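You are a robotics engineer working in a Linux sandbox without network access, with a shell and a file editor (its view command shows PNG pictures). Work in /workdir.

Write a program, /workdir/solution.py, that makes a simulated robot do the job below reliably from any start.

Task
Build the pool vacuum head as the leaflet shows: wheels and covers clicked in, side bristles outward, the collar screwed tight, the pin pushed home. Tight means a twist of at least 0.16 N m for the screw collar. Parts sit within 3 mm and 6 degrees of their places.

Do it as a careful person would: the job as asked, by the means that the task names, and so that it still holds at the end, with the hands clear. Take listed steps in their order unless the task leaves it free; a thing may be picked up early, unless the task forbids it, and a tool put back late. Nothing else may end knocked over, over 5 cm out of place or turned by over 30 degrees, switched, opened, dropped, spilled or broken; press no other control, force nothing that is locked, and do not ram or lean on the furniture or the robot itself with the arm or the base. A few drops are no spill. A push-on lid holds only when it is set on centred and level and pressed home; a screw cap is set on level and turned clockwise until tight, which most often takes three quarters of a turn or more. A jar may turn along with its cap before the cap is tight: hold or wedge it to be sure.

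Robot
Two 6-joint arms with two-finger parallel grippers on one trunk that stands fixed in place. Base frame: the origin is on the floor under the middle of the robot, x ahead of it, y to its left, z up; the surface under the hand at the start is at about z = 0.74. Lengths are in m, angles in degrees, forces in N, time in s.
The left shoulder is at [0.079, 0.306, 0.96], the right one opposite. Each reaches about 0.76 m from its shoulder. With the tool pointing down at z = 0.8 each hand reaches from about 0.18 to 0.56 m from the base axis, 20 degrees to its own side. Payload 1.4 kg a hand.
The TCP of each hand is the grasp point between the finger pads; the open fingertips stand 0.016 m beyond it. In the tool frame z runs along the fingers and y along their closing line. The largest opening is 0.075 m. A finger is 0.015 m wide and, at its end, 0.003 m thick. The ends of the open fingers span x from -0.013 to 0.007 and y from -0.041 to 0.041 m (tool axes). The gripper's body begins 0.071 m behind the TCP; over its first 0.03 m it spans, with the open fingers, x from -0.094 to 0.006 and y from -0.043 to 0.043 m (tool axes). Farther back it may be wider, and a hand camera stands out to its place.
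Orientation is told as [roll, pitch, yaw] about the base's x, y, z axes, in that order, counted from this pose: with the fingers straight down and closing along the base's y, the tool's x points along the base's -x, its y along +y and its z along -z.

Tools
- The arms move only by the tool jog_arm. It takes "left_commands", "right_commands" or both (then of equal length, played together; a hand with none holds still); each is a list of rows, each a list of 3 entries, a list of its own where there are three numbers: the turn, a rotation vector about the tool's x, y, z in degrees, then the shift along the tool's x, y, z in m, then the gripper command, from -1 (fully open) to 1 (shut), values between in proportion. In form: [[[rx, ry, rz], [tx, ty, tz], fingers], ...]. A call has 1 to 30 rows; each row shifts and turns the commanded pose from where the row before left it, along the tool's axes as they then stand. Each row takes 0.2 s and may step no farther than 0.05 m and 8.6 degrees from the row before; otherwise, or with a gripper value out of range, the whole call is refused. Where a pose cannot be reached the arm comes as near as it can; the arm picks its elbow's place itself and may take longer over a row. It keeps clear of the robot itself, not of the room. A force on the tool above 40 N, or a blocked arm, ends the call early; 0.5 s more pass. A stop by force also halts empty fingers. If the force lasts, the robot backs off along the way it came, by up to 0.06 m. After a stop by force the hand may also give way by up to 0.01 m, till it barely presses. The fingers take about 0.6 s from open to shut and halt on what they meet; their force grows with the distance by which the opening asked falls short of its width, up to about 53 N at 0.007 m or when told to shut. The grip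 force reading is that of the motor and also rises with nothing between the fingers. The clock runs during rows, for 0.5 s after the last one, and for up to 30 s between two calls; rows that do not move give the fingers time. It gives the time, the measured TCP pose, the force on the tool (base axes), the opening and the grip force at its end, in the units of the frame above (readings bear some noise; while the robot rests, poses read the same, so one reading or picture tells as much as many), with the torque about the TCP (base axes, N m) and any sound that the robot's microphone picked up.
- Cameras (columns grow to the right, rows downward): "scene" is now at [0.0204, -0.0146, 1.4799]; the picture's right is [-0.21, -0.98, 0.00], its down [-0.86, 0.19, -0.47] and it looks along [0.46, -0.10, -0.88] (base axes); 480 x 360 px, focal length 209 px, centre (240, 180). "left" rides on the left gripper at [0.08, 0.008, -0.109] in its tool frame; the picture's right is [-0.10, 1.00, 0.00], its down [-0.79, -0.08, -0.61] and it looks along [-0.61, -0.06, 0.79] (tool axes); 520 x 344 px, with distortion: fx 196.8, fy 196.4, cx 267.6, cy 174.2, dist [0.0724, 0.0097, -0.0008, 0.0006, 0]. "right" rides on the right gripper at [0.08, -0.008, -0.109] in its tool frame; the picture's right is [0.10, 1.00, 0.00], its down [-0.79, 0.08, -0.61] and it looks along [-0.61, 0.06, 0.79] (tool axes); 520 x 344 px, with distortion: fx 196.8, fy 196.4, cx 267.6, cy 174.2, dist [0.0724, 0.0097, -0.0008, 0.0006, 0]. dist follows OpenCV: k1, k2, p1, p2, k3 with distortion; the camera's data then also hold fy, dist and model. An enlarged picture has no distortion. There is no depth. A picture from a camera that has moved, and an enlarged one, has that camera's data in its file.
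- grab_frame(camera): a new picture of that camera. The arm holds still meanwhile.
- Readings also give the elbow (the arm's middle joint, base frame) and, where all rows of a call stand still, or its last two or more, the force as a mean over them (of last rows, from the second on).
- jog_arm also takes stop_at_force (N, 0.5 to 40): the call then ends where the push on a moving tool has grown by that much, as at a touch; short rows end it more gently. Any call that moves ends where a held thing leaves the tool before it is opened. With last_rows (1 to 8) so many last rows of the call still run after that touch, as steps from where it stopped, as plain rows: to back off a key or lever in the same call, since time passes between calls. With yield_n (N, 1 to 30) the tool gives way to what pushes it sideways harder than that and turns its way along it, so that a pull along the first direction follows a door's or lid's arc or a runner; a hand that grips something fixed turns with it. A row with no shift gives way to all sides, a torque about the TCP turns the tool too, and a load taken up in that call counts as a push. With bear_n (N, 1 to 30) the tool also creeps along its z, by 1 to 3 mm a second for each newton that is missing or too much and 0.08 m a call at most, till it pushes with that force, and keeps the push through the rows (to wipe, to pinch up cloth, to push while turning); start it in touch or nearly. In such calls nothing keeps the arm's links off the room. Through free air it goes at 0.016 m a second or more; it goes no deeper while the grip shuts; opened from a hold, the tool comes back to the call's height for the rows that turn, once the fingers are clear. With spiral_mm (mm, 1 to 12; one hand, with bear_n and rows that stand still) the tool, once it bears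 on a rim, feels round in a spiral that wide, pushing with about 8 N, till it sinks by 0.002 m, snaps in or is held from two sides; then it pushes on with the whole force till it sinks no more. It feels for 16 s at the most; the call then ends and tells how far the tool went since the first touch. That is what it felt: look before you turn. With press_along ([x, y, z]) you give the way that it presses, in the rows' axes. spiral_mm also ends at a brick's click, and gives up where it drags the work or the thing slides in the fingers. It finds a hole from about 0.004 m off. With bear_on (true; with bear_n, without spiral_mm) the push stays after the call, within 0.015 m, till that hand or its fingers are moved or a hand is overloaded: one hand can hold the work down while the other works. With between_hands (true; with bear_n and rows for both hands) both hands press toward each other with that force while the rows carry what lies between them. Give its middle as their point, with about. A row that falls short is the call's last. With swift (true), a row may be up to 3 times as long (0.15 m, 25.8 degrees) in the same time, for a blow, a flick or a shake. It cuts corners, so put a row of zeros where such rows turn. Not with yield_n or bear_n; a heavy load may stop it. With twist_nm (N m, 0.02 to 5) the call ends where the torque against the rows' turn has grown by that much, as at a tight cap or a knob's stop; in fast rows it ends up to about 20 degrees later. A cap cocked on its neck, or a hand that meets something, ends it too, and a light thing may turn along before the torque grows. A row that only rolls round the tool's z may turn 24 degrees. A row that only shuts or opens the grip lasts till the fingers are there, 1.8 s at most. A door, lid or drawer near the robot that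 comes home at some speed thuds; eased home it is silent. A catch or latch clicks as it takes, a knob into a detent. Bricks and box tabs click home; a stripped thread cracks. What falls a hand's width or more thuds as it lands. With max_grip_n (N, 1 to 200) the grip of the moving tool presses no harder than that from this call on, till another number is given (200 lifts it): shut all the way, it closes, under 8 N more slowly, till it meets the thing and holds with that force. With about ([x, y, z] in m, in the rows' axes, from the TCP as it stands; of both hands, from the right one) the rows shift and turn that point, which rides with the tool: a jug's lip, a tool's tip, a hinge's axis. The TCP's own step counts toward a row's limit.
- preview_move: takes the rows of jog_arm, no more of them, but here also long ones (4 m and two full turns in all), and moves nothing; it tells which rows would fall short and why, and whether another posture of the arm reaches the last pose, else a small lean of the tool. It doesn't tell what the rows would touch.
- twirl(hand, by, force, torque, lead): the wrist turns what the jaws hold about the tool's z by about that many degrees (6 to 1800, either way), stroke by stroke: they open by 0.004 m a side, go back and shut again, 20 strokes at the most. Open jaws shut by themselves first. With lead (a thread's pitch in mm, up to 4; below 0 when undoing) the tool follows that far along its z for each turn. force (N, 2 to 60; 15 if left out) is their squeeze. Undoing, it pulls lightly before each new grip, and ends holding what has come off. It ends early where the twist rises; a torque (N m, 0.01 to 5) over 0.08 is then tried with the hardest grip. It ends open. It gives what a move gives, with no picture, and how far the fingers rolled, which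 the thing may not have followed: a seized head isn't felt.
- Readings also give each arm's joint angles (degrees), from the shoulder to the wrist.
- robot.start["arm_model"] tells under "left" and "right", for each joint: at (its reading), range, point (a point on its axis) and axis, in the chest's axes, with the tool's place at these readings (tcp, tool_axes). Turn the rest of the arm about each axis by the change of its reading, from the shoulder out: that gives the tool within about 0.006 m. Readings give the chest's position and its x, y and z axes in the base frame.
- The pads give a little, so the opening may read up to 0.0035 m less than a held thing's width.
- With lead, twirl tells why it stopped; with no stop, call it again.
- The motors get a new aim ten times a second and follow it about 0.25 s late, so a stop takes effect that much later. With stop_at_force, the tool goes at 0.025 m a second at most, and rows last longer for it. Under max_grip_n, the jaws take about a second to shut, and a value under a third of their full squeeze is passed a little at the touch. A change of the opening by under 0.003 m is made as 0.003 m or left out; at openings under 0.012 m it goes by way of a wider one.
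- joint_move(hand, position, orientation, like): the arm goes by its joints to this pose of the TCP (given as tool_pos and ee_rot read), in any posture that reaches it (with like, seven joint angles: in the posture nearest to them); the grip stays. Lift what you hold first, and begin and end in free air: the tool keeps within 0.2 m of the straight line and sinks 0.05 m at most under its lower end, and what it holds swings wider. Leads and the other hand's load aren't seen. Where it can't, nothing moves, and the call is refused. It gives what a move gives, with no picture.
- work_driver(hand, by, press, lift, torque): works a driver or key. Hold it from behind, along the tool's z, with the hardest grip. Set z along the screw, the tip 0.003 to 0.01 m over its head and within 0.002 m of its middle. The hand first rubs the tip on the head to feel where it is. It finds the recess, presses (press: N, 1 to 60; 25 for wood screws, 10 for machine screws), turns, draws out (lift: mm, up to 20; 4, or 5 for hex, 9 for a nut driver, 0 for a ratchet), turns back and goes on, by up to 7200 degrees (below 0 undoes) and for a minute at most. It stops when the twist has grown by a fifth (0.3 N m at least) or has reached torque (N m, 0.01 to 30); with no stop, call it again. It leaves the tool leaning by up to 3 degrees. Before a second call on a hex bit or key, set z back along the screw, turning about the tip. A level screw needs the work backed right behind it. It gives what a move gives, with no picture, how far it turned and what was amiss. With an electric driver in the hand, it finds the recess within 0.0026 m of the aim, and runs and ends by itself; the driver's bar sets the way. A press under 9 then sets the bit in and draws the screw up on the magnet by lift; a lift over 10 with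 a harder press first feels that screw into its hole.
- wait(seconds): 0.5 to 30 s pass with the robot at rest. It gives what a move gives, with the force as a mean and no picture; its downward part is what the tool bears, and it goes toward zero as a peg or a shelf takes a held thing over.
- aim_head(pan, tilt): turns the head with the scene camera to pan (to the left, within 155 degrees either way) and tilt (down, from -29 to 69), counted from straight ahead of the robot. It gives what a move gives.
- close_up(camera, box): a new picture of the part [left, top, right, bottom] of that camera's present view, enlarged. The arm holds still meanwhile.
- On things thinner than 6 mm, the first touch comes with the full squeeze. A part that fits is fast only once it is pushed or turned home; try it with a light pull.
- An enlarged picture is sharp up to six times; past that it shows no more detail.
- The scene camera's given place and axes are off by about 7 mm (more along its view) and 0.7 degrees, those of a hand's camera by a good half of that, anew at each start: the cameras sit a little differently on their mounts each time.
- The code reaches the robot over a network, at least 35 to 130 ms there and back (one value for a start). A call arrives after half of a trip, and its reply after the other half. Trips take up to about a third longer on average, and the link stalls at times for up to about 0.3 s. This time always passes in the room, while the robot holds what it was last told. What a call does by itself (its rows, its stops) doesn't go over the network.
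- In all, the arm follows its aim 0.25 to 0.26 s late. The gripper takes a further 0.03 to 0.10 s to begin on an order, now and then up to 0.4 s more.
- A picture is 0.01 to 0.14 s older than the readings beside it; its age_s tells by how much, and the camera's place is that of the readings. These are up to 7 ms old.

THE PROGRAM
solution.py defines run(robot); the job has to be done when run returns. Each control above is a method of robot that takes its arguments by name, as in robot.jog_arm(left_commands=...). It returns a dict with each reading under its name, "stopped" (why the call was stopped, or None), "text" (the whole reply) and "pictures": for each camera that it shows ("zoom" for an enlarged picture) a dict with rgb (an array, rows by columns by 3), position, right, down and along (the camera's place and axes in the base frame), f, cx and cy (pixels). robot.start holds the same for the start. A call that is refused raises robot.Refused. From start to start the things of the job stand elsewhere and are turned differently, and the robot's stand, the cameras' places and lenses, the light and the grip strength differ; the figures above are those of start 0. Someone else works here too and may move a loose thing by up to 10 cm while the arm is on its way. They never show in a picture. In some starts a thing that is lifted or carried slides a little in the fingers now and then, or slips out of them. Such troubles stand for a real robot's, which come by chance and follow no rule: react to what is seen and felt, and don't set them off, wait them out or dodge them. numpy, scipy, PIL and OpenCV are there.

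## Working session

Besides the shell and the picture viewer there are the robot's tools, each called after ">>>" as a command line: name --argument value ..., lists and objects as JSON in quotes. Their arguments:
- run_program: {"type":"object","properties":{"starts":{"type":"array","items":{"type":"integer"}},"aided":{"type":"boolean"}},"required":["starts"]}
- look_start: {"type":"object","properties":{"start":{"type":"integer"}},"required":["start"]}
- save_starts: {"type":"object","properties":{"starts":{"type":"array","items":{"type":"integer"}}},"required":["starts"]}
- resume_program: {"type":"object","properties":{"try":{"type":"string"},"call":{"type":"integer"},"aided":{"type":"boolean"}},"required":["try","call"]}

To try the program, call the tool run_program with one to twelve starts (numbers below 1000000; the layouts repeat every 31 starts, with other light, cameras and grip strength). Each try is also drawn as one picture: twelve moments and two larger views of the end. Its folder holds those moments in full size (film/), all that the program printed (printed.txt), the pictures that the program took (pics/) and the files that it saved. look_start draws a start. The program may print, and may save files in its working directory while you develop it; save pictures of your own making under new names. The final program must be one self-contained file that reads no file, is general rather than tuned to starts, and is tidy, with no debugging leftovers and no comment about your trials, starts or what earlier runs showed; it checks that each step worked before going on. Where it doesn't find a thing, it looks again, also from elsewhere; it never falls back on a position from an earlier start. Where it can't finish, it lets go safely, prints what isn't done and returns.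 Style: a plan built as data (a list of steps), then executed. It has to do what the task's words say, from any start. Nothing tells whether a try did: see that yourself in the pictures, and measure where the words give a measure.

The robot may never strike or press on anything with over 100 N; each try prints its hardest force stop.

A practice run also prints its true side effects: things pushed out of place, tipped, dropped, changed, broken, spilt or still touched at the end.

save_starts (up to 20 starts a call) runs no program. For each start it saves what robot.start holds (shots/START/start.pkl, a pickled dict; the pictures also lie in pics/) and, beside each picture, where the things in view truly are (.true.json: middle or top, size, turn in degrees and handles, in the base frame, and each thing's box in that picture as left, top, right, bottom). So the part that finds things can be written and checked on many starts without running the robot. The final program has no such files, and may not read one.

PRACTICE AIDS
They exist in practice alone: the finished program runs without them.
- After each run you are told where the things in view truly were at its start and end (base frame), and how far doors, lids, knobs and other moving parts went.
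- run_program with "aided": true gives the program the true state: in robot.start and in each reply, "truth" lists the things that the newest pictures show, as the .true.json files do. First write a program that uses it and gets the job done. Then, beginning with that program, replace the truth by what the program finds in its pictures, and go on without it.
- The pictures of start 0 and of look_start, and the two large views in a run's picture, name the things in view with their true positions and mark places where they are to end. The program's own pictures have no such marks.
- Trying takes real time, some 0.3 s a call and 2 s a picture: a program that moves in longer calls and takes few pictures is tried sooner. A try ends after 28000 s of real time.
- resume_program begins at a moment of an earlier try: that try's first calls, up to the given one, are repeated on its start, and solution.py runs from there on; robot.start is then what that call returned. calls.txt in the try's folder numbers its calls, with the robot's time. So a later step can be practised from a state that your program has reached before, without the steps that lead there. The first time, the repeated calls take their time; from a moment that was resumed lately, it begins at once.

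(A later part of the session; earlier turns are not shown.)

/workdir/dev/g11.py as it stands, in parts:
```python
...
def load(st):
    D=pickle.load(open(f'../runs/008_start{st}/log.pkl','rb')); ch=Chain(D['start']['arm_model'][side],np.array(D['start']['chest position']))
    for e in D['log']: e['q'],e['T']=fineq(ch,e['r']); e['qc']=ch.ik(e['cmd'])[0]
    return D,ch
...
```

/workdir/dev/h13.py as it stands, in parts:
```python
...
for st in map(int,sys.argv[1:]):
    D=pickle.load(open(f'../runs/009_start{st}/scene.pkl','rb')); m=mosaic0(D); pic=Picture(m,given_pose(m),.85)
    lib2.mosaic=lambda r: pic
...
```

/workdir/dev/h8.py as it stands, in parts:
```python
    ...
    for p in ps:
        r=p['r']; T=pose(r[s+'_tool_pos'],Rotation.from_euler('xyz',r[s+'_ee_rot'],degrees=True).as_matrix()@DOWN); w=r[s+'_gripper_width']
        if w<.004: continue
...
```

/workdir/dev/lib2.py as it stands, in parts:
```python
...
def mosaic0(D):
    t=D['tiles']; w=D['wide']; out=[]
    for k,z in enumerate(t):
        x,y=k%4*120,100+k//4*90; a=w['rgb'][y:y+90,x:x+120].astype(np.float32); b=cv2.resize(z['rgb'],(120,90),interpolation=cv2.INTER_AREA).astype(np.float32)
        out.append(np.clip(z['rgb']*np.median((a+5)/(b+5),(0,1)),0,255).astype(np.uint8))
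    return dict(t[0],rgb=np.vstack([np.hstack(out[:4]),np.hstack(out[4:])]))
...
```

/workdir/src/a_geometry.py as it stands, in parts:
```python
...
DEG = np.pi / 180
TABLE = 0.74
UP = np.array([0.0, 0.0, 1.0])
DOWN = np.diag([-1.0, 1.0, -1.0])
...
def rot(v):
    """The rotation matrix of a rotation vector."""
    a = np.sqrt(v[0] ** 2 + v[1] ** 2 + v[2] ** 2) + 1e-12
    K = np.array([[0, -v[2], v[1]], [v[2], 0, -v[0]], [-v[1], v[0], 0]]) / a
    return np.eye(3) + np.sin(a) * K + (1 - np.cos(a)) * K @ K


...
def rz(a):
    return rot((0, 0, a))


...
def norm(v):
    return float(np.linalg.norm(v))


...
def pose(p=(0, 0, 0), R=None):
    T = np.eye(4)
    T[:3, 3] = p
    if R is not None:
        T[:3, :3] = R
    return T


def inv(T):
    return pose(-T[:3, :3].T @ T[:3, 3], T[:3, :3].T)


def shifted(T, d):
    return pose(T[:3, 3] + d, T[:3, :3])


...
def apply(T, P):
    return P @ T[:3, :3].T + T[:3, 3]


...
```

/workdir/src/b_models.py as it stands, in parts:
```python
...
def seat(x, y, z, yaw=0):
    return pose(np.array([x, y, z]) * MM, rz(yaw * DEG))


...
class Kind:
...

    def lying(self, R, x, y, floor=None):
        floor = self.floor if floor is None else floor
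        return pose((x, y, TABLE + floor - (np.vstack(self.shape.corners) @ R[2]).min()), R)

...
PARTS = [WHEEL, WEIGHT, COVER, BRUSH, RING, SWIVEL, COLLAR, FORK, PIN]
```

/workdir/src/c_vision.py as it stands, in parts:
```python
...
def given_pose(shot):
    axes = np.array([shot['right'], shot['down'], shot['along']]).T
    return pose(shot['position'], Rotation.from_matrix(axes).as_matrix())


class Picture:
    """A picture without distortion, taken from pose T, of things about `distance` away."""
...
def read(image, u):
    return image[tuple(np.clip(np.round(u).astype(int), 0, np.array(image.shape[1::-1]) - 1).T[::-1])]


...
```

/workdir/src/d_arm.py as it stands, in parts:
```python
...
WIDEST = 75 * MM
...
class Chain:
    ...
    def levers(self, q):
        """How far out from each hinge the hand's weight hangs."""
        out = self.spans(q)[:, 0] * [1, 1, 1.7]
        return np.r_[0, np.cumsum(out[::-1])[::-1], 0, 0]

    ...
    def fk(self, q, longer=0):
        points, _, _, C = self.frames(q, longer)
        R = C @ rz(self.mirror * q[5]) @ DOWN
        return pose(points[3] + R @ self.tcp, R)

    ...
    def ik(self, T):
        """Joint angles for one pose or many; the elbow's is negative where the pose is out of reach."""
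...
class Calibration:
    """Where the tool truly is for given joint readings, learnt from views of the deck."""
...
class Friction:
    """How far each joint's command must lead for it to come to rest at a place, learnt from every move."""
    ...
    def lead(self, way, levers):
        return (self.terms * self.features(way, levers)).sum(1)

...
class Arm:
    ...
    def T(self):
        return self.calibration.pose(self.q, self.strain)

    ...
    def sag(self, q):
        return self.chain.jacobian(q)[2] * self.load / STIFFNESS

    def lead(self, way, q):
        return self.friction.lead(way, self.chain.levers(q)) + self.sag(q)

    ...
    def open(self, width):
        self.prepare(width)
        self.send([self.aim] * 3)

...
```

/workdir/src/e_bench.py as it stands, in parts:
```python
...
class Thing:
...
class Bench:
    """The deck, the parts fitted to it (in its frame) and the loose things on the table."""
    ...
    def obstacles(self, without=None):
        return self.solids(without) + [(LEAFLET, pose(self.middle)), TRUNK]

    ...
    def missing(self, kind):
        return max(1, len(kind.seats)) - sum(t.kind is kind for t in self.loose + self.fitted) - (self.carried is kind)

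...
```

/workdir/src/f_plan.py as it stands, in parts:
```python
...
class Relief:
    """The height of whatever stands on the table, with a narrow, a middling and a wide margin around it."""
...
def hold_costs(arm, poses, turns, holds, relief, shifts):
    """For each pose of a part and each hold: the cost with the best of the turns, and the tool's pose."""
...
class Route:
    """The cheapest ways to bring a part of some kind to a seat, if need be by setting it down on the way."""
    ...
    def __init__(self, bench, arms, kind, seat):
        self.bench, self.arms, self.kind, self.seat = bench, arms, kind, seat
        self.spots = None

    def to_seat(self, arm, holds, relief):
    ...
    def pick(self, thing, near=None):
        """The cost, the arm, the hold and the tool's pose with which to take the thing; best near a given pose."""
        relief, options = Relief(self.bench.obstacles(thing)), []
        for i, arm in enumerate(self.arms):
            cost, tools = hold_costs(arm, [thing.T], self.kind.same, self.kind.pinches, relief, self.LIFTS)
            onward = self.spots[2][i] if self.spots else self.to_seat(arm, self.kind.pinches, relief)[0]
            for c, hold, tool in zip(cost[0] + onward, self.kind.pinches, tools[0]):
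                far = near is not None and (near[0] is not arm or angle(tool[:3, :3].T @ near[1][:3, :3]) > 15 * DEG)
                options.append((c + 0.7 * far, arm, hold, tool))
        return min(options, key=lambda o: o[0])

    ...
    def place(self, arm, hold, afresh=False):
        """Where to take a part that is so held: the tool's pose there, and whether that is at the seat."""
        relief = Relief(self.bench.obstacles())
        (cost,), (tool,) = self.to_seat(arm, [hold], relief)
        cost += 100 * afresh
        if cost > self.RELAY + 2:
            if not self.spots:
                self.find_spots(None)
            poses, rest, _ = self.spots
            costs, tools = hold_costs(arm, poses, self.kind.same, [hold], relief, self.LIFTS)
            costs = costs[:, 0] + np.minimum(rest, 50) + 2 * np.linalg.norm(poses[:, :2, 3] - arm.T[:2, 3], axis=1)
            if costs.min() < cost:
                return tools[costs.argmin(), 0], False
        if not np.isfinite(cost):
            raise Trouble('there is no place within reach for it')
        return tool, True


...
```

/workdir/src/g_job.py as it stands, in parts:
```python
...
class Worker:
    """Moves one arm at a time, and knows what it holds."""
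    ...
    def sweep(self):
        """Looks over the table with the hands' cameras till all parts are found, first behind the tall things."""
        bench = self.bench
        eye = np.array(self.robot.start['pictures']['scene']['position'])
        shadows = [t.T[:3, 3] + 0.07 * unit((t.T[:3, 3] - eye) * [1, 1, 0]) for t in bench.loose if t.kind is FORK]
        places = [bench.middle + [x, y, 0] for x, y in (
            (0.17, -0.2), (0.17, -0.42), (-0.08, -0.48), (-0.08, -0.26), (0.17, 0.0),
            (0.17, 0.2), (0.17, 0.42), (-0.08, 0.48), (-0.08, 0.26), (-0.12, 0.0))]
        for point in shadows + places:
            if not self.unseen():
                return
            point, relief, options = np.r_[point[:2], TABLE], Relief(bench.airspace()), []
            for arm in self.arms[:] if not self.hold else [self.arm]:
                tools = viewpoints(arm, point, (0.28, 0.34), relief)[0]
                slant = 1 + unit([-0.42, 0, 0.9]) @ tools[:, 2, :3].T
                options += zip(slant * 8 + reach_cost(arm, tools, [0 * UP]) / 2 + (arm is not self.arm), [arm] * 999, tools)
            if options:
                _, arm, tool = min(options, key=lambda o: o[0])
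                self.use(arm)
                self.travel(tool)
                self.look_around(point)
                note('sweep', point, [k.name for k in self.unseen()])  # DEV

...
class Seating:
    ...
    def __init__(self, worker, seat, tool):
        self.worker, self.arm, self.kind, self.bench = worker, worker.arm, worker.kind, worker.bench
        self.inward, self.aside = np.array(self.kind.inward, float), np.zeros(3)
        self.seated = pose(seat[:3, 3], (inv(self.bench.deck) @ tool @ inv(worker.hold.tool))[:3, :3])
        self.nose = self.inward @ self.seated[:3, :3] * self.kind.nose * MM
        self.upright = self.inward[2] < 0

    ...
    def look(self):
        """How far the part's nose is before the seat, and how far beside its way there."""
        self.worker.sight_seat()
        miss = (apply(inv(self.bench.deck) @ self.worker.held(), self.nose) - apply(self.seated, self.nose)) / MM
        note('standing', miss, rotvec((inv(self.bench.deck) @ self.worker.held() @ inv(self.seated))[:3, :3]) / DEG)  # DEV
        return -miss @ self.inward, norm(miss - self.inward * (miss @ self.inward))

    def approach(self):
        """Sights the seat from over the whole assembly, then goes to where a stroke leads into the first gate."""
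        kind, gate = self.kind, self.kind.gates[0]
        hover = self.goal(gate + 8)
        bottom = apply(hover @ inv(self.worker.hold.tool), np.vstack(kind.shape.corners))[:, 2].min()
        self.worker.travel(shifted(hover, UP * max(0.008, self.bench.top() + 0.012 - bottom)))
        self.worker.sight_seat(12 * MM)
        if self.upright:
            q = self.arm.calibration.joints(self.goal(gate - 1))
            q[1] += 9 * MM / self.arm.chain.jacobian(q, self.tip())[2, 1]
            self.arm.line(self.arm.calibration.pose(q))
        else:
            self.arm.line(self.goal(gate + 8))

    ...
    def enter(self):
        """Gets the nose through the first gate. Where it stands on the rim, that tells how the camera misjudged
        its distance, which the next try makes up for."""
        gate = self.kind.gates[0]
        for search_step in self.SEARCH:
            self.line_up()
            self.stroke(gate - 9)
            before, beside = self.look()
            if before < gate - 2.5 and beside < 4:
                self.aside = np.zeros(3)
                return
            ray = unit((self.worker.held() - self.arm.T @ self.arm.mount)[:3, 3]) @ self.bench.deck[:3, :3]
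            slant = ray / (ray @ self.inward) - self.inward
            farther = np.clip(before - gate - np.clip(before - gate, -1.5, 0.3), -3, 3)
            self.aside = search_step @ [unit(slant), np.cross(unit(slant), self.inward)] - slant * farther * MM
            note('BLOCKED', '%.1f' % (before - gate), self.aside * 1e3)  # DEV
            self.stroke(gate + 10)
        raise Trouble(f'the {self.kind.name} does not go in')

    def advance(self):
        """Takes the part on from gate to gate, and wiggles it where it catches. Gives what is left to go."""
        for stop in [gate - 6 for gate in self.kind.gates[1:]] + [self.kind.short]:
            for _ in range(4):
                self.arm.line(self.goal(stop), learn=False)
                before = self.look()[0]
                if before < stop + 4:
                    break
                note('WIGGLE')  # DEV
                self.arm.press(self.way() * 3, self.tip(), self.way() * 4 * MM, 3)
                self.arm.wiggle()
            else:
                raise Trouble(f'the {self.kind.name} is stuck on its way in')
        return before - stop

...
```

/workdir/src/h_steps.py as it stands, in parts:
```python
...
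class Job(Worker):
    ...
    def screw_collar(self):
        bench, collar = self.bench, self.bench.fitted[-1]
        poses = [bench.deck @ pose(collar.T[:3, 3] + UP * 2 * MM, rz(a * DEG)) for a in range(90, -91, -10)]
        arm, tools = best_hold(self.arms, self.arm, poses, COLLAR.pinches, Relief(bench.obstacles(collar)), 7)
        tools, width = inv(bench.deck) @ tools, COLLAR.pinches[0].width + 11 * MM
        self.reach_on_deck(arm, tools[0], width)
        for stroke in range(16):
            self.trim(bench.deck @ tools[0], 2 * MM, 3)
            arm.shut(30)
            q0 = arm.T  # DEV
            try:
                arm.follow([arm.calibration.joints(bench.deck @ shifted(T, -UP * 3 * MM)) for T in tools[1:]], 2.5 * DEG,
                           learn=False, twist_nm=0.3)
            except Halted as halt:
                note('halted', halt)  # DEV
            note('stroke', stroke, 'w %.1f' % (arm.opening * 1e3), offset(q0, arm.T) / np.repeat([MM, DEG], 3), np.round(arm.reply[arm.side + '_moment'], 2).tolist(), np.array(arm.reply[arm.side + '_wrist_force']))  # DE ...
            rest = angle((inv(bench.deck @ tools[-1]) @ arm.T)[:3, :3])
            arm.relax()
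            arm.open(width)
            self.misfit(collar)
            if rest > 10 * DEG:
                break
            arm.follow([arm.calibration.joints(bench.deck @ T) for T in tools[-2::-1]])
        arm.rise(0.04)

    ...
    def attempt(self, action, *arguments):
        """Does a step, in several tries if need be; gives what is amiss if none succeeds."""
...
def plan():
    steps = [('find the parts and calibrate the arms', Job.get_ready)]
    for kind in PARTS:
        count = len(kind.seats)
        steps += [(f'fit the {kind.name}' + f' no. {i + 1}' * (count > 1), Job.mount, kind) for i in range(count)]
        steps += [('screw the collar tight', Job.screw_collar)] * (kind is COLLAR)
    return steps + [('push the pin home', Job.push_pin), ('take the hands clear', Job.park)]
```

>>> run_program --starts '[31,33,34,35,40,49]'

```text
start 31: the program ran to its end; ended at 320 s after 145 calls; force stops 0; side effects: vac wheel2 is still touched; picture: runs/013_start31/film.png
truly, at the start (base frame, m): vacuum head deck middle [0.346, -0.141, 0.771], turned -90.0 degrees; ballast weight middle [0.545, 0.374, 0.748], turned 38.0 degrees; ballast weight middle [0.346, 0.299, 0.748], turned -3.0 degrees; ballast weight middle [0.477, 0.248, 0.748], turned -17.0 degrees; ballast weight middle [0.377, 0.389, 0.748], turned -115.0 degrees; side brush middle [0.387, -0.488, 0.752], turned -52.0 degrees; side brush middle [0.546, -0.484, 0.752], turned -46.0 degrees; slip ring middle [0.488, 0.009, 0.756], turned -107.0 degrees; hose swivel middle [0.563, 0.091, 0.769], turned 89.0 degrees; pole fork middle [0.5, -0.336, 0.802], turned -109.0 degrees; vacuum wheel middle [0.205, 0.05, 0.76], turned 114.0 degrees; weight cover middle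 [0.432, -0.62, 0.748], turned 76.0 degrees; vacuum wheel middle [0.465, 0.351, 0.76], turned -73.0 degrees; weight cover middle [0.231, -0.479, 0.748], turned 1.0 degrees; vacuum wheel middle [0.632, 0.242, 0.76], turned -27.0 degrees; weight cover middle [0.218, -0.334, 0.748], turned 130.0 degrees
truly, at the end (base frame, m): vacuum head deck middle [0.346, -0.141, 0.771], turned -90.0 degrees; ballast weight middle [0.545, 0.374, 0.748], turned 38.0 degrees; ballast weight middle [0.346, 0.299, 0.748], turned -3.0 degrees; ballast weight middle [0.477, 0.248, 0.748], turned -17.0 degrees; ballast weight middle [0.377, 0.389, 0.748], turned -115.0 degrees; side brush middle [0.387, -0.488, 0.752], turned -52.0 degrees; side brush middle [0.546, -0.484, 0.752], turned -46.0 degrees; slip ring middle [0.488, 0.009, 0.756], turned -107.0 degrees; hose swivel middle [0.563, 0.091, 0.769], turned 89.0 degrees; pole fork middle [0.5, -0.336, 0.802], turned -109.0 degrees; fork pin middle [0.572, -0.408, 0.748], turned 64.0 degrees; vacuum wheel middle [0.205, 0.05, 0.76], turned 114.0 degrees; weight cover middle [0.432, -0.62, 0.748], turned 76.0 degrees; vacuum wheel middle [0.316, -0.276, 0.797], turned 90.0 degrees; weight cover middle [0.231, -0.479, 0.748], turned 1.0 degrees; vacuum wheel middle [0.632, 0.242, 0.76], turned -27.0 degrees
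TypeError("can't multiply sequence by non-int of type 'numpy.bool'")

start 33: the program ran to its end; ended at 320 s after 157 calls; force stops 0; side effects: vac wheel4 is still touched; picture: runs/013_start33/film.png
truly, at the start (base frame, m): vacuum head deck middle [0.346, -0.071, 0.771], turned -90.0 degrees; ballast weight middle [0.584, 0.265, 0.748], turned 121.0 degrees; ballast weight middle [0.32, 0.473, 0.748], turned -127.0 degrees; ballast weight middle [0.539, 0.38, 0.748], turned 68.0 degrees; ballast weight middle [0.268, 0.358, 0.748], turned 47.0 degrees; side brush middle [0.243, -0.505, 0.752], turned 28.0 degrees; side brush middle [0.429, -0.388, 0.752], turned -74.0 degrees; slip ring middle [0.52, 0.076, 0.756], turned -86.0 degrees; hose swivel middle [0.462, -0.308, 0.769], turned 166.0 degrees; pole fork middle [0.49, -0.239, 0.802], turned -92.0 degrees; fork pin middle [0.268, -0.318, 0.748], turned -120.0 degrees; vacuum wheel middle [0.435, 0.118, 0.757], turned 174.0 degrees; weight cover middle [0.592, -0.356, 0.748], turned -43.0 degrees; vacuum wheel middle [0.524, 0.194, 0.76], turned -147.0 degrees; weight cover middle [0.338, -0.418, 0.748], turned 49.0 degrees; vacuum wheel middle [0.396, 0.386, 0.76], turned -111.0 degrees
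truly, at the end (base frame, m): vacuum head deck middle [0.346, -0.071, 0.771], turned -90.0 degrees; ballast weight middle [0.584, 0.265, 0.748], turned 121.0 degrees; ballast weight middle [0.32, 0.473, 0.748], turned -127.0 degrees; ballast weight middle [0.539, 0.38, 0.748], turned 68.0 degrees; ballast weight middle [0.268, 0.358, 0.748], turned 47.0 degrees; side brush middle [0.429, -0.388, 0.752], turned -74.0 degrees; slip ring middle [0.52, 0.076, 0.756], turned -86.0 degrees; hose swivel middle [0.462, -0.308, 0.769], turned 166.0 degrees; fork pin middle [0.268, -0.318, 0.748], turned -120.0 degrees; vacuum wheel middle [0.435, 0.118, 0.757], turned 174.0 degrees; weight cover middle [0.592, -0.356, 0.748], turned -43.0 degrees; vacuum wheel middle [0.524, 0.194, 0.76], turned -147.0 degrees; weight cover middle [0.338, -0.418, 0.748], turned 49.0 degrees; vacuum wheel middle [0.307, 0.388, 0.757], turned -44.0 degrees; weight cover middle [0.381, -0.491, 0.748], turned -38.0 degrees; vacuum wheel middle [0.317, -0.203, 0.795], turned 90.0 degrees
TypeError("can't multiply sequence by non-int of type 'numpy.bool'")

start 34: the program ran to its end; ended at 272 s after 129 calls; force stops 0; side effects: vac wheel2 is still touched; picture: runs/013_start34/film.png
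truly, at the start (base frame, m): vacuum head deck middle [0.381, 0.035, 0.771], turned -90.0 degrees; ballast weight middle [0.612, 0.455, 0.748], turned -56.0 degrees; ballast weight middle [0.283, 0.392, 0.748], turned 46.0 degrees; ballast weight middle [0.587, 0.577, 0.748], turned 31.0 degrees; ballast weight middle [0.52, 0.521, 0.748], turned -13.0 degrees; side brush middle [0.426, -0.47, 0.752], turned 44.0 degrees; side brush middle [0.608, -0.202, 0.752], turned -143.0 degrees; slip ring middle [0.536, 0.155, 0.756], turned -90.0 degrees; hose swivel middle [0.577, 0.245, 0.769], turned -162.0 degrees; pole fork middle [0.535, -0.174, 0.802], turned -91.0 degrees; fork pin middle [0.414, -0.314, 0.748], turned 102.0 degrees; vacuum wheel middle [0.479, 0.245, 0.76], turned 33.0 degrees; weight cover middle [0.35, -0.263, 0.748], turned -122.0 degrees; vacuum wheel middle [0.356, 0.48, 0.76], turned 118.0 degrees; weight cover middle [0.297, -0.408, 0.748], turned -85.0 degrees; vacuum wheel middle [0.634, 0.344, 0.76], turned 45.0 degrees
truly, at the end (base frame, m): vacuum head deck middle [0.381, 0.035, 0.771], turned -90.0 degrees; ballast weight middle [0.612, 0.455, 0.748], turned -56.0 degrees; ballast weight middle [0.283, 0.392, 0.748], turned 46.0 degrees; ballast weight middle [0.587, 0.577, 0.748], turned 31.0 degrees; ballast weight middle [0.52, 0.521, 0.748], turned -13.0 degrees; side brush middle [0.426, -0.47, 0.752], turned 44.0 degrees; side brush middle [0.608, -0.202, 0.752], turned -143.0 degrees; slip ring middle [0.536, 0.155, 0.756], turned -90.0 degrees; hose swivel middle [0.577, 0.245, 0.769], turned -162.0 degrees; pole fork middle [0.535, -0.174, 0.802], turned -91.0 degrees; fork pin middle [0.414, -0.314, 0.748], turned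 102.0 degrees; vacuum wheel middle [0.479, 0.245, 0.76], turned 33.0 degrees; weight cover middle [0.35, -0.263, 0.748], turned -122.0 degrees; vacuum wheel middle [0.348, -0.103, 0.797], turned 91.0 degrees; weight cover middle [0.297, -0.408, 0.748], turned -85.0 degrees; vacuum wheel middle [0.634, 0.344, 0.76], turned 45.0 degrees
TypeError("can't multiply sequence by non-int of type 'numpy.bool'")

start 35: the program ran to its end; ended at 296 s after 147 calls; force stops 0; side effects: vac wheel1 is still touched; picture: runs/013_start35/film.png
truly, at the start (base frame, m): vacuum head deck middle [0.452, -0.035, 0.771], turned -90.0 degrees; ballast weight middle [0.399, 0.461, 0.748], turned -92.0 degrees; ballast weight middle [0.33, 0.288, 0.748], turned -152.0 degrees; ballast weight middle [0.324, 0.167, 0.748], turned -18.0 degrees; ballast weight middle [0.351, 0.38, 0.748], turned 21.0 degrees; side brush middle [0.68, -0.354, 0.752], turned -11.0 degrees; side brush middle [0.482, -0.381, 0.752], turned 147.0 degrees; slip ring middle [0.606, 0.099, 0.756], turned -108.0 degrees; hose swivel middle [0.628, 0.007, 0.769], turned -58.0 degrees; pole fork middle [0.585, -0.216, 0.802], turned -61.0 degrees; fork pin middle [0.549, -0.292, 0.748], turned 163.0 degrees; vacuum wheel middle [0.507, 0.339, 0.76], turned -141.0 degrees; weight cover middle [0.436, -0.462, 0.748], turned -88.0 degrees; vacuum wheel middle [0.581, 0.36, 0.76], turned 54.0 degrees; weight cover middle [0.545, -0.457, 0.748], turned 39.0 degrees; vacuum wheel middle [0.674, 0.283, 0.76], turned 51.0 degrees
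truly, at the end (base frame, m): vacuum head deck middle [0.452, -0.035, 0.771], turned -90.0 degrees; ballast weight middle [0.399, 0.461, 0.748], turned -92.0 degrees; ballast weight middle [0.33, 0.288, 0.748], turned -152.0 degrees; ballast weight middle [0.324, 0.167, 0.748], turned -18.0 degrees; ballast weight middle [0.351, 0.38, 0.748], turned 21.0 degrees; side brush middle [0.68, -0.354, 0.752], turned -11.0 degrees; side brush middle [0.482, -0.381, 0.752], turned 147.0 degrees; slip ring middle [0.606, 0.099, 0.756], turned -108.0 degrees; hose swivel middle [0.628, 0.007, 0.769], turned -58.0 degrees; pole fork middle [0.585, -0.216, 0.802], turned -61.0 degrees; fork pin middle [0.549, -0.292, 0.748], turned 163.0 degrees; vacuum wheel middle [0.421, -0.17, 0.796], turned -90.0 degrees; weight cover middle [0.436, -0.462, 0.748], turned -88.0 degrees; vacuum wheel middle [0.581, 0.36, 0.76], turned 54.0 degrees; weight cover middle [0.545, -0.457, 0.748], turned 39.0 degrees; vacuum wheel middle [0.674, 0.283, 0.76], turned 51.0 degrees
TypeError("can't multiply sequence by non-int of type 'numpy.bool'")

start 40: the program ran to its end; ended at 267 s after 123 calls; force stops 0; side effects: vac wheel3 is still touched; picture: runs/013_start40/film.png
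truly, at the start (base frame, m): vacuum head deck middle [0.381, 0.035, 0.771], turned -90.0 degrees; ballast weight middle [0.246, 0.447, 0.748], turned -12.0 degrees; ballast weight middle [0.377, 0.479, 0.748], turned -139.0 degrees; ballast weight middle [0.64, 0.457, 0.748], turned -1.0 degrees; ballast weight middle [0.426, 0.57, 0.748], turned -1.0 degrees; side brush middle [0.27, -0.208, 0.752], turned 61.0 degrees; side brush middle [0.632, -0.26, 0.752], turned -157.0 degrees; slip ring middle [0.525, 0.17, 0.756], turned -73.0 degrees; hose swivel middle [0.516, -0.244, 0.769], turned -175.0 degrees; pole fork middle [0.534, -0.156, 0.802], turned -92.0 degrees; vacuum wheel middle [0.254, 0.234, 0.76], turned -126.0 degrees; weight cover middle [0.371, -0.333, 0.748], turned 17.0 degrees; vacuum wheel middle [0.576, 0.259, 0.76], turned -154.0 degrees; weight cover middle [0.468, -0.357, 0.748], turned 51.0 degrees; vacuum wheel middle [0.542, 0.407, 0.76], turned -106.0 degrees; vacuum wheel middle [0.565, 0.516, 0.76], turned -70.0 degrees
truly, at the end (base frame, m): vacuum head deck middle [0.381, 0.035, 0.771], turned -90.0 degrees; ballast weight middle [0.246, 0.447, 0.748], turned -12.0 degrees; ballast weight middle [0.377, 0.479, 0.748], turned -139.0 degrees; ballast weight middle [0.64, 0.457, 0.748], turned -1.0 degrees; ballast weight middle [0.426, 0.57, 0.748], turned -1.0 degrees; side brush middle [0.27, -0.208, 0.752], turned 61.0 degrees; side brush middle [0.632, -0.26, 0.752], turned -157.0 degrees; slip ring middle [0.525, 0.17, 0.756], turned -73.0 degrees; hose swivel middle [0.516, -0.244, 0.769], turned -175.0 degrees; pole fork middle [0.534, -0.156, 0.802], turned -92.0 degrees; fork pin middle [0.547, -0.348, 0.748], turned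 -45.0 degrees; vacuum wheel middle [0.254, 0.234, 0.76], turned -126.0 degrees; weight cover middle [0.371, -0.333, 0.748], turned 17.0 degrees; vacuum wheel middle [0.576, 0.259, 0.76], turned -154.0 degrees; weight cover middle [0.468, -0.357, 0.748], turned 51.0 degrees; vacuum wheel middle [0.345, -0.101, 0.79], turned -90.0 degrees
TypeError("can't multiply sequence by non-int of type 'numpy.bool'")

start 49: the program ran to its end; ended at 268 s after 123 calls; force stops 0; side effects: vac wheel1 is still touched; picture: runs/013_start49/film.png
truly, at the start (base frame, m): vacuum head deck middle [0.381, 0.035, 0.771], turned -90.0 degrees; ballast weight middle [0.249, 0.349, 0.748], turned -132.0 degrees; ballast weight middle [0.629, 0.345, 0.748], turned -169.0 degrees; ballast weight middle [0.539, 0.555, 0.748], turned -158.0 degrees; ballast weight middle [0.369, 0.507, 0.748], turned -128.0 degrees; side brush middle [0.368, -0.34, 0.752], turned -111.0 degrees; side brush middle [0.334, -0.421, 0.752], turned 28.0 degrees; slip ring middle [0.53, 0.183, 0.756], turned -101.0 degrees; hose swivel middle [0.583, 0.268, 0.769], turned 122.0 degrees; pole fork middle [0.528, -0.144, 0.802], turned -67.0 degrees; fork pin middle [0.262, -0.205, 0.748], turned -116.0 degrees; vacuum wheel middle [0.342, 0.427, 0.76], turned 84.0 degrees; weight cover middle [0.573, -0.202, 0.748], turned -28.0 degrees; vacuum wheel middle [0.263, 0.235, 0.76], turned -122.0 degrees; weight cover middle [0.271, -0.315, 0.748], turned -99.0 degrees; vacuum wheel middle [0.488, 0.252, 0.76], turned 127.0 degrees
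truly, at the end (base frame, m): vacuum head deck middle [0.381, 0.035, 0.771], turned -90.0 degrees; ballast weight middle [0.249, 0.349, 0.748], turned -132.0 degrees; ballast weight middle [0.629, 0.345, 0.748], turned -169.0 degrees; ballast weight middle [0.539, 0.555, 0.748], turned -158.0 degrees; ballast weight middle [0.369, 0.507, 0.748], turned -128.0 degrees; side brush middle [0.368, -0.34, 0.752], turned -111.0 degrees; side brush middle [0.334, -0.421, 0.752], turned 28.0 degrees; slip ring middle [0.53, 0.183, 0.756], turned -101.0 degrees; hose swivel middle [0.583, 0.268, 0.769], turned 122.0 degrees; pole fork middle [0.528, -0.144, 0.802], turned -67.0 degrees; fork pin middle [0.262, -0.205, 0.748], turned -116.0 degrees; vacuum wheel middle [0.348, -0.102, 0.798], turned 90.0 degrees; weight cover middle [0.573, -0.202, 0.748], turned -28.0 degrees; vacuum wheel middle [0.263, 0.235, 0.76], turned -122.0 degrees; weight cover middle [0.271, -0.315, 0.748], turned -99.0 degrees; vacuum wheel middle [0.488, 0.252, 0.76], turned 127.0 degrees
TypeError("can't multiply sequence by non-int of type 'numpy.bool'")
```

```bash
cd /workdir; sed -i 's/self.upright = self.inward\[2\] < 0/self.upright = self.kind.inward[2] < 0/' src/g_job.py; cat > dev/mock.py <<'E'
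"""mock.py layouts...: runs the whole plan on an ideal robot with the vision patched out."""
from lib2 import *
import lib2, traceback
V=os.environ.get('V')
class Mock:
    class Refused(Exception): pass
    def __init__(s,st):
        s.start=pickle.load(open(f'../shots/{st%31}/start.pkl','rb')); s.r={k:v for k,v in s.start.items() if k!='pictures'}; s.r['stopped']=None; s.calls=0; s.t=0
        s.cmd={d:pose(s.r[d+'_tool_pos'],Rotation.from_euler('xyz',s.r[d+'_ee_rot'],degrees=True).as_matrix()@DOWN) for d in ('left','right')}; s.q={}; s.turned=0
    def out(s,d):
        a=s.w.arms[d=='right']; c=a.chain.ik(s.cmd[d])-a.sag(a.q); q=s.q.get(d,c); b=a.friction.lead(np.ones(6),a.chain.levers(q))-a.friction.lead(np.zeros(6),a.chain.levers(q))
        s.q[d]=q=np.clip(q,c-abs(b),c+abs(b)); T=a.chain.fk(q)
        s.r[d+'_tool_pos']=T[:3,3]; s.r[d+'_ee_rot']=Rotation.from_matrix(T[:3,:3]@DOWN).as_euler('xyz',degrees=True)
    def jog_arm(s,left_commands=None,right_commands=None,**o):
        s.calls+=1; r={}
        for d,rows in (('left',left_commands),('right',right_commands)):
            for t,sh,f in rows or ():
                assert norm(t)<=8.6 and norm(sh)<=.05 and abs(f)<=1 and len(rows)<=30
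                s.cmd[d]=s.cmd[d]@pose(sh,rot(np.array(t)*DEG)); s.out(d); s.t+=.2
                s.r[d+'_gripper_width']=(1-f)/2*WIDEST if f<1 else s.width
                if 'twist_nm' in o:
                    s.turned+=abs(t[2])
                    if s.turned>300: return dict(s.r,stopped='twist')
        s.t+=.6
        return dict(s.r)
    def joint_move(s,hand,position,orientation,like):
        s.cmd[hand]=pose(position,Rotation.from_euler('xyz',orientation,degrees=True).as_matrix()@DOWN); s.out(hand); return dict(s.r)
    def close_up(s,camera,box): return dict(pictures=dict(zoom=dict(rgb=np.full((86,130,3),128,np.uint8),f=50,cx=65,cy=43)))
    def wait(s,seconds): return dict(s.r)
lib2.measure=lambda shape,T,*a,**k:(T,.6)
Bench.inspect=lambda *a:True
Bench.sight_deck=lambda s,*a:(s.deck,.5)
Worker.find_fingers=lambda s:True
Calibration.learn=lambda s,*a:s.views.append(a)
Friction.learn=lambda *a:None
_pick=Route.pick; _press=Arm.press; _over=Bench.overview
def pick(s,*a):
    r=_pick(s,*a); R.width=r[2].width; return r
Route.pick=pick
def press(s,force,at,*a):
    aim=s.aim; _press(s,force*.02,at,*a)
    if norm(force)>(30 if len(R.w.bench.fitted)%3==0 else 15): s.sounds+='snap'
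Arm.press=press
if V: lib2.note=lambda *a: print('  ',*a) if a[0] in V.split(',') or V=='all' else None
else: lib2.note=lambda *a: print('   ',*a) if a[0]=='TROUBLE' else None
for st in map(int,sys.argv[1:]):
    D=pickle.load(open(f'../runs/009_start{st}/scene.pkl','rb')); m=mosaic0(D); lib2.mosaic=lambda r: Picture(m,given_pose(m),.85)
    R=Mock(st); w=R.w=Job(R); t0=time.time(); R.width=.05
    def over(s):
        if s.deck is None:
            _over(s)
            for k in PARTS:
                if s.missing(k): s.loose.append(Thing(k,k.lying(rz(1),*(s.middle[:2]+[.22,-.27]))))
    Bench.overview=over
    try:
        for name,*step in plan():
            if V: print(name)
            tr=w.attempt(*step)
            if tr: print(st,'FAILED',name,repr(tr)); break
    except Exception: traceback.print_exc()
    print(st,'calls',R.calls,'time %.0f'%R.t,'cpu %.0f'%(time.time()-t0),flush=True)
E
cd dev; (OMP_NUM_THREADS=1 python mock.py 31 33 34 35 37 38 > ../tmp/o1.txt 2>&1 &  OMP_NUM_THREADS=1 python mock.py 40 41 43 45 47 49 > ../tmp/o2.txt 2>&1; wait); cat ../tmp/o1.txt ../tmp/o2.txt | uniq -c | cut -c1-160 | head -70
```

```text
      5     TROUBLE Trouble('the cover does not go in')
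      1 31 FAILED fit the cover no. 4 Trouble('the cover does not go in')
      1 31 calls 636 time 1493 cpu 51
      5     TROUBLE Trouble('the cover does not go in')
      1 33 FAILED fit the cover no. 3 Trouble('the cover does not go in')
      1 33 calls 553 time 1290 cpu 43
      2     TROUBLE Trouble('the weight does not go in')
      5     TROUBLE Trouble('the pin could not be brought to its seat')
      1 34 FAILED fit the pin Trouble('the pin could not be brought to its seat')
      1 34 calls 963 time 2149 cpu 52
      1 35 calls 579 time 1457 cpu 48
      2     TROUBLE Trouble('the weight does not go in')
      1 37 calls 723 time 1757 cpu 48
      1     TROUBLE Trouble('the weight does not go in')
      1 38 calls 768 time 2584 cpu 47
      2     TROUBLE Trouble('the weight does not go in')
      1     TROUBLE Trouble('the cover does not go in')
      2     TROUBLE Trouble('the brush does not go in')
      5     TROUBLE Trouble('the pin could not be brought to its seat')
      1 40 FAILED fit the pin Trouble('the pin could not be brought to its seat')
      1 40 calls 1086 time 2391 cpu 50
      1     TROUBLE Trouble('the cover does not go in')
      5     TROUBLE Trouble('the cover is out of reach')
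      1 41 FAILED fit the cover no. 4 Trouble('the cover is out of reach')
      1 41 calls 432 time 1069 cpu 35
      1     TROUBLE Trouble('the cover does not go in')
      5     TROUBLE Trouble('the brush does not go in')
      1 43 FAILED fit the brush no. 2 Trouble('the brush does not go in')
      1 43 calls 696 time 1637 cpu 48
      1     TROUBLE Trouble('the cover does not go in')
      5     TROUBLE Trouble('the brush does not go in')
      1 45 FAILED fit the brush no. 2 Trouble('the brush does not go in')
      1 45 calls 700 time 1643 cpu 52
      2     TROUBLE Trouble('the weight does not go in')
      5     TROUBLE Trouble('the brush does not go in')
      1 47 FAILED fit the brush no. 1 Trouble('the brush does not go in')
      1 47 calls 748 time 1745 cpu 41
      1     TROUBLE Trouble('the weight does not go in')
      5     TROUBLE Trouble('the pin could not be brought to its seat')
      1 49 FAILED fit the pin Trouble('the pin could not be brought to its seat')
      1 49 calls 889 time 2019 cpu 54
```

```bash
cd /workdir/dev; V=standing,align,BLOCKED,TROUBLE,place,take OMP_NUM_THREADS=1 python mock.py 49 > ../tmp/o1.txt 2>&1; grep -B12 -A8 -m1 BLOCKED ../tmp/o1.txt | sed -E 's/ +/ /g'; grep -A14 'fit the pin' ../tmp/o1.txt | sed -E 's/ +/ /g'
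```

```text
 align [0.2 1.63 0.05]
 standing [ 2.56 -2.1 34.36] [-0.92 -0.41 0.04]
 align [0.19 0.73 0.05]
 standing [-1.43 3.03 17.11] [0.6 0.76 0.04]
 standing [0.52 0.52 3.83] [-0.13 0.2 0.04]
 standing [ 1.58 -0.84 1.22] [-0.34 0.03 0.04]
fit the wheel no. 3
 take wheel left 0.2 at [263.69 234.38 759.87] w 0.0141 q [ 22.27 29.84 120.61 44.33 92.64 -9.47]
 place True [347.03 167.74 786.36] q [ 21.93 31.94 110.41 37.72 90.13 21.37]
 standing [ 5.1 -2.78 34.56] [-0.59 -1.66 -0.24]
 align [0.25 0.89 0.25]
 standing [-4.77 1.14 18.36] [ 0.57 1.27 -0.24]
 BLOCKED -8.1 [ 1.69 -0.14 0. ]
 standing [ 5.61 -2.98 35.46] [-0.65 -1.82 -0.24]
 align [1.19 1.37 0.24]
 standing [ 6.98 -2.83 35.27] [-0.58 -2.11 -0.24]
 align [0.05 0.73 0.24]
 standing [-2.92 1.1 18.87] [ 0.59 0.84 -0.24]
 standing [-0.06 -0.03 3.93] [ 0.22 -0.09 -0.24]
 standing [ 1.62 -0.7 0.57] [ 0.14 -0.31 -0.24]
fit the wheel no. 4
fit the pin
 take pin right 7.8 at [ 253.07 -219.11 747.59] w 0.0152 q [ 32.68 26.35 132.55 29.86 94.84 -29.39]
 place False [ 324.01 -206.06 760.11] q [ 32.15 31.6 122.68 31.09 98.38 -57.57]
 take pin right 7.6 at [ 323.53 -207.01 745.52] w 0.0152 q [ 27.38 26.73 128.31 24.96 90. -62.73]
 place False [ 323.99 -207.93 760.67] q [ 27.32 26.38 128.18 25.45 90.1 -62.8 ]
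 take pin right 7.6 at [ 323.5 -206.92 745.59] w 0.0152 q [ 27.4 26.72 128.3 24.98 90. -62.72]
 place False [ 323.99 -208.01 760.67] q [ 27.31 26.37 128.19 25.44 90.1 -62.81]
 take pin right 7.6 at [ 323.47 -206.86 745.59] w 0.0152 q [ 27.41 26.72 128.3 24.98 90. -62.7 ]
 place False [ 323.99 -208.07 760.67] q [ 27.3 26.37 128.19 25.44 90.1 -62.82]
 take pin right 7.6 at [ 323.44 -206.81 745.59] w 0.0152 q [ 27.42 26.72 128.3 24.98 90. -62.69]
 place False [ 323.99 -208.12 760.67] q [ 27.29 26.36 128.2 25.44 90.1 -62.83]
 take pin right 7.6 at [ 323.42 -206.78 745.59] w 0.0152 q [ 27.43 26.72 128.3 24.98 90. -62.69]
 place False [ 323.99 -208.15 760.67] q [ 27.29 26.36 128.2 25.44 90.1 -62.83]
 TROUBLE Trouble('the pin could not be brought to its seat')
 take pin right 7.6 at [ 323.41 -206.75 745.59] w 0.0152 q [ 27.44 26.72 128.3 24.98 90. -62.68]
--
49 FAILED fit the pin Trouble('the pin could not be brought to its seat')
49 calls 889 time 2019 cpu 51
```

```bash
cd /workdir; python - <<'E'
p='src/g_job.py'; s=open(p).read()
s=s.replace('''            before, beside = self.look()
            if before < gate - 2.5 and beside < 4:''','''            before = self.look()
            if before < gate - 2.5:''')
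s=s.replace('''        """How far the part's nose is before the seat, and how far beside its way there."""''','''        """How far the part's nose is before the seat."""''')
s=s.replace("        return -miss @ self.inward, norm(miss - self.inward * (miss @ self.inward))","        return -miss @ self.inward")
s=s.replace("before = self.look()[0]","before = self.look()")
open(p,'w').write(s)
p='src/b_models.py'; s=open(p).read()
s=s.replace('''    def lying(self''','''    def bottom(self, T):
        return apply(T, np.vstack(self.shape.corners))[:, 2].min()

    def lying(self''')
open(p,'w').write(s)
p='src/g_job.py'; s=open(p).read()
s=s.replace('''        bottom = apply(hover @ inv(self.worker.hold.tool), np.vstack(kind.shape.corners))[:, 2].min()
''','''        bottom = kind.bottom(hover @ inv(self.worker.hold.tool))
''')
open(p,'w').write(s)
p='src/f_plan.py'; s=open(p).read()
s=s.replace('''        relief, options = Relief(self.bench.obstacles(thing)), []
        for i, arm in enumerate(self.arms):
            cost, tools = hold_costs(arm, [thing.T], self.kind.same, self.kind.pinches, relief, self.LIFTS)''','''        relief, options = Relief(self.bench.obstacles(thing)), []
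        sunk = UP * max(0, TABLE - self.kind.bottom(thing.T))
        for i, arm in enumerate(self.arms):
            cost, tools = hold_costs(arm, [shifted(thing.T, sunk)], self.kind.same, self.kind.pinches, relief, self.LIFTS)''')
s=s.replace("options.append((c + 0.7 * far, arm, hold, tool))","options.append((c + 0.7 * far, arm, hold, shifted(tool, -sunk)))")
s=s.replace("        self.spots = None\n","        self.spots, self.relays = None, 0\n")
s=s.replace("        if cost > self.RELAY + 2:\n","        if cost > self.RELAY + 2 + 2 * self.relays:\n")
s=s.replace("                return tools[costs.argmin(), 0], False","                self.relays += 1\n                return tools[costs.argmin(), 0], False")
open(p,'w').write(s)
E
cd dev; (OMP_NUM_THREADS=1 python mock.py 31 33 34 35 37 38 > ../tmp/o1.txt 2>&1 &  OMP_NUM_THREADS=1 python mock.py 40 41 43 45 47 49 > ../tmp/o2.txt 2>&1; wait); cat ../tmp/o1.txt ../tmp/o2.txt | uniq -c | cut -c1-160 | head -70
```

```text
      1 31 calls 533 time 1365 cpu 38
      1 33 calls 513 time 1314 cpu 39
      1 34 calls 547 time 1392 cpu 34
      1 35 calls 571 time 1442 cpu 37
      1 37 calls 555 time 1424 cpu 40
      1 38 calls 489 time 1223 cpu 32
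      1 40 calls 489 time 1257 cpu 29
      5     TROUBLE Trouble('the cover is out of reach')
      1 41 FAILED fit the cover no. 4 Trouble('the cover is out of reach')
      1 41 calls 351 time 913 cpu 31
      1 43 calls 517 time 1331 cpu 35
      1 45 calls 507 time 1290 cpu 39
      5     TROUBLE Trouble('the pin is out of reach')
      1 47 FAILED fit the pin Trouble('the pin is out of reach')
      1 47 calls 470 time 1218 cpu 36
      1 49 calls 526 time 1343 cpu 41
```

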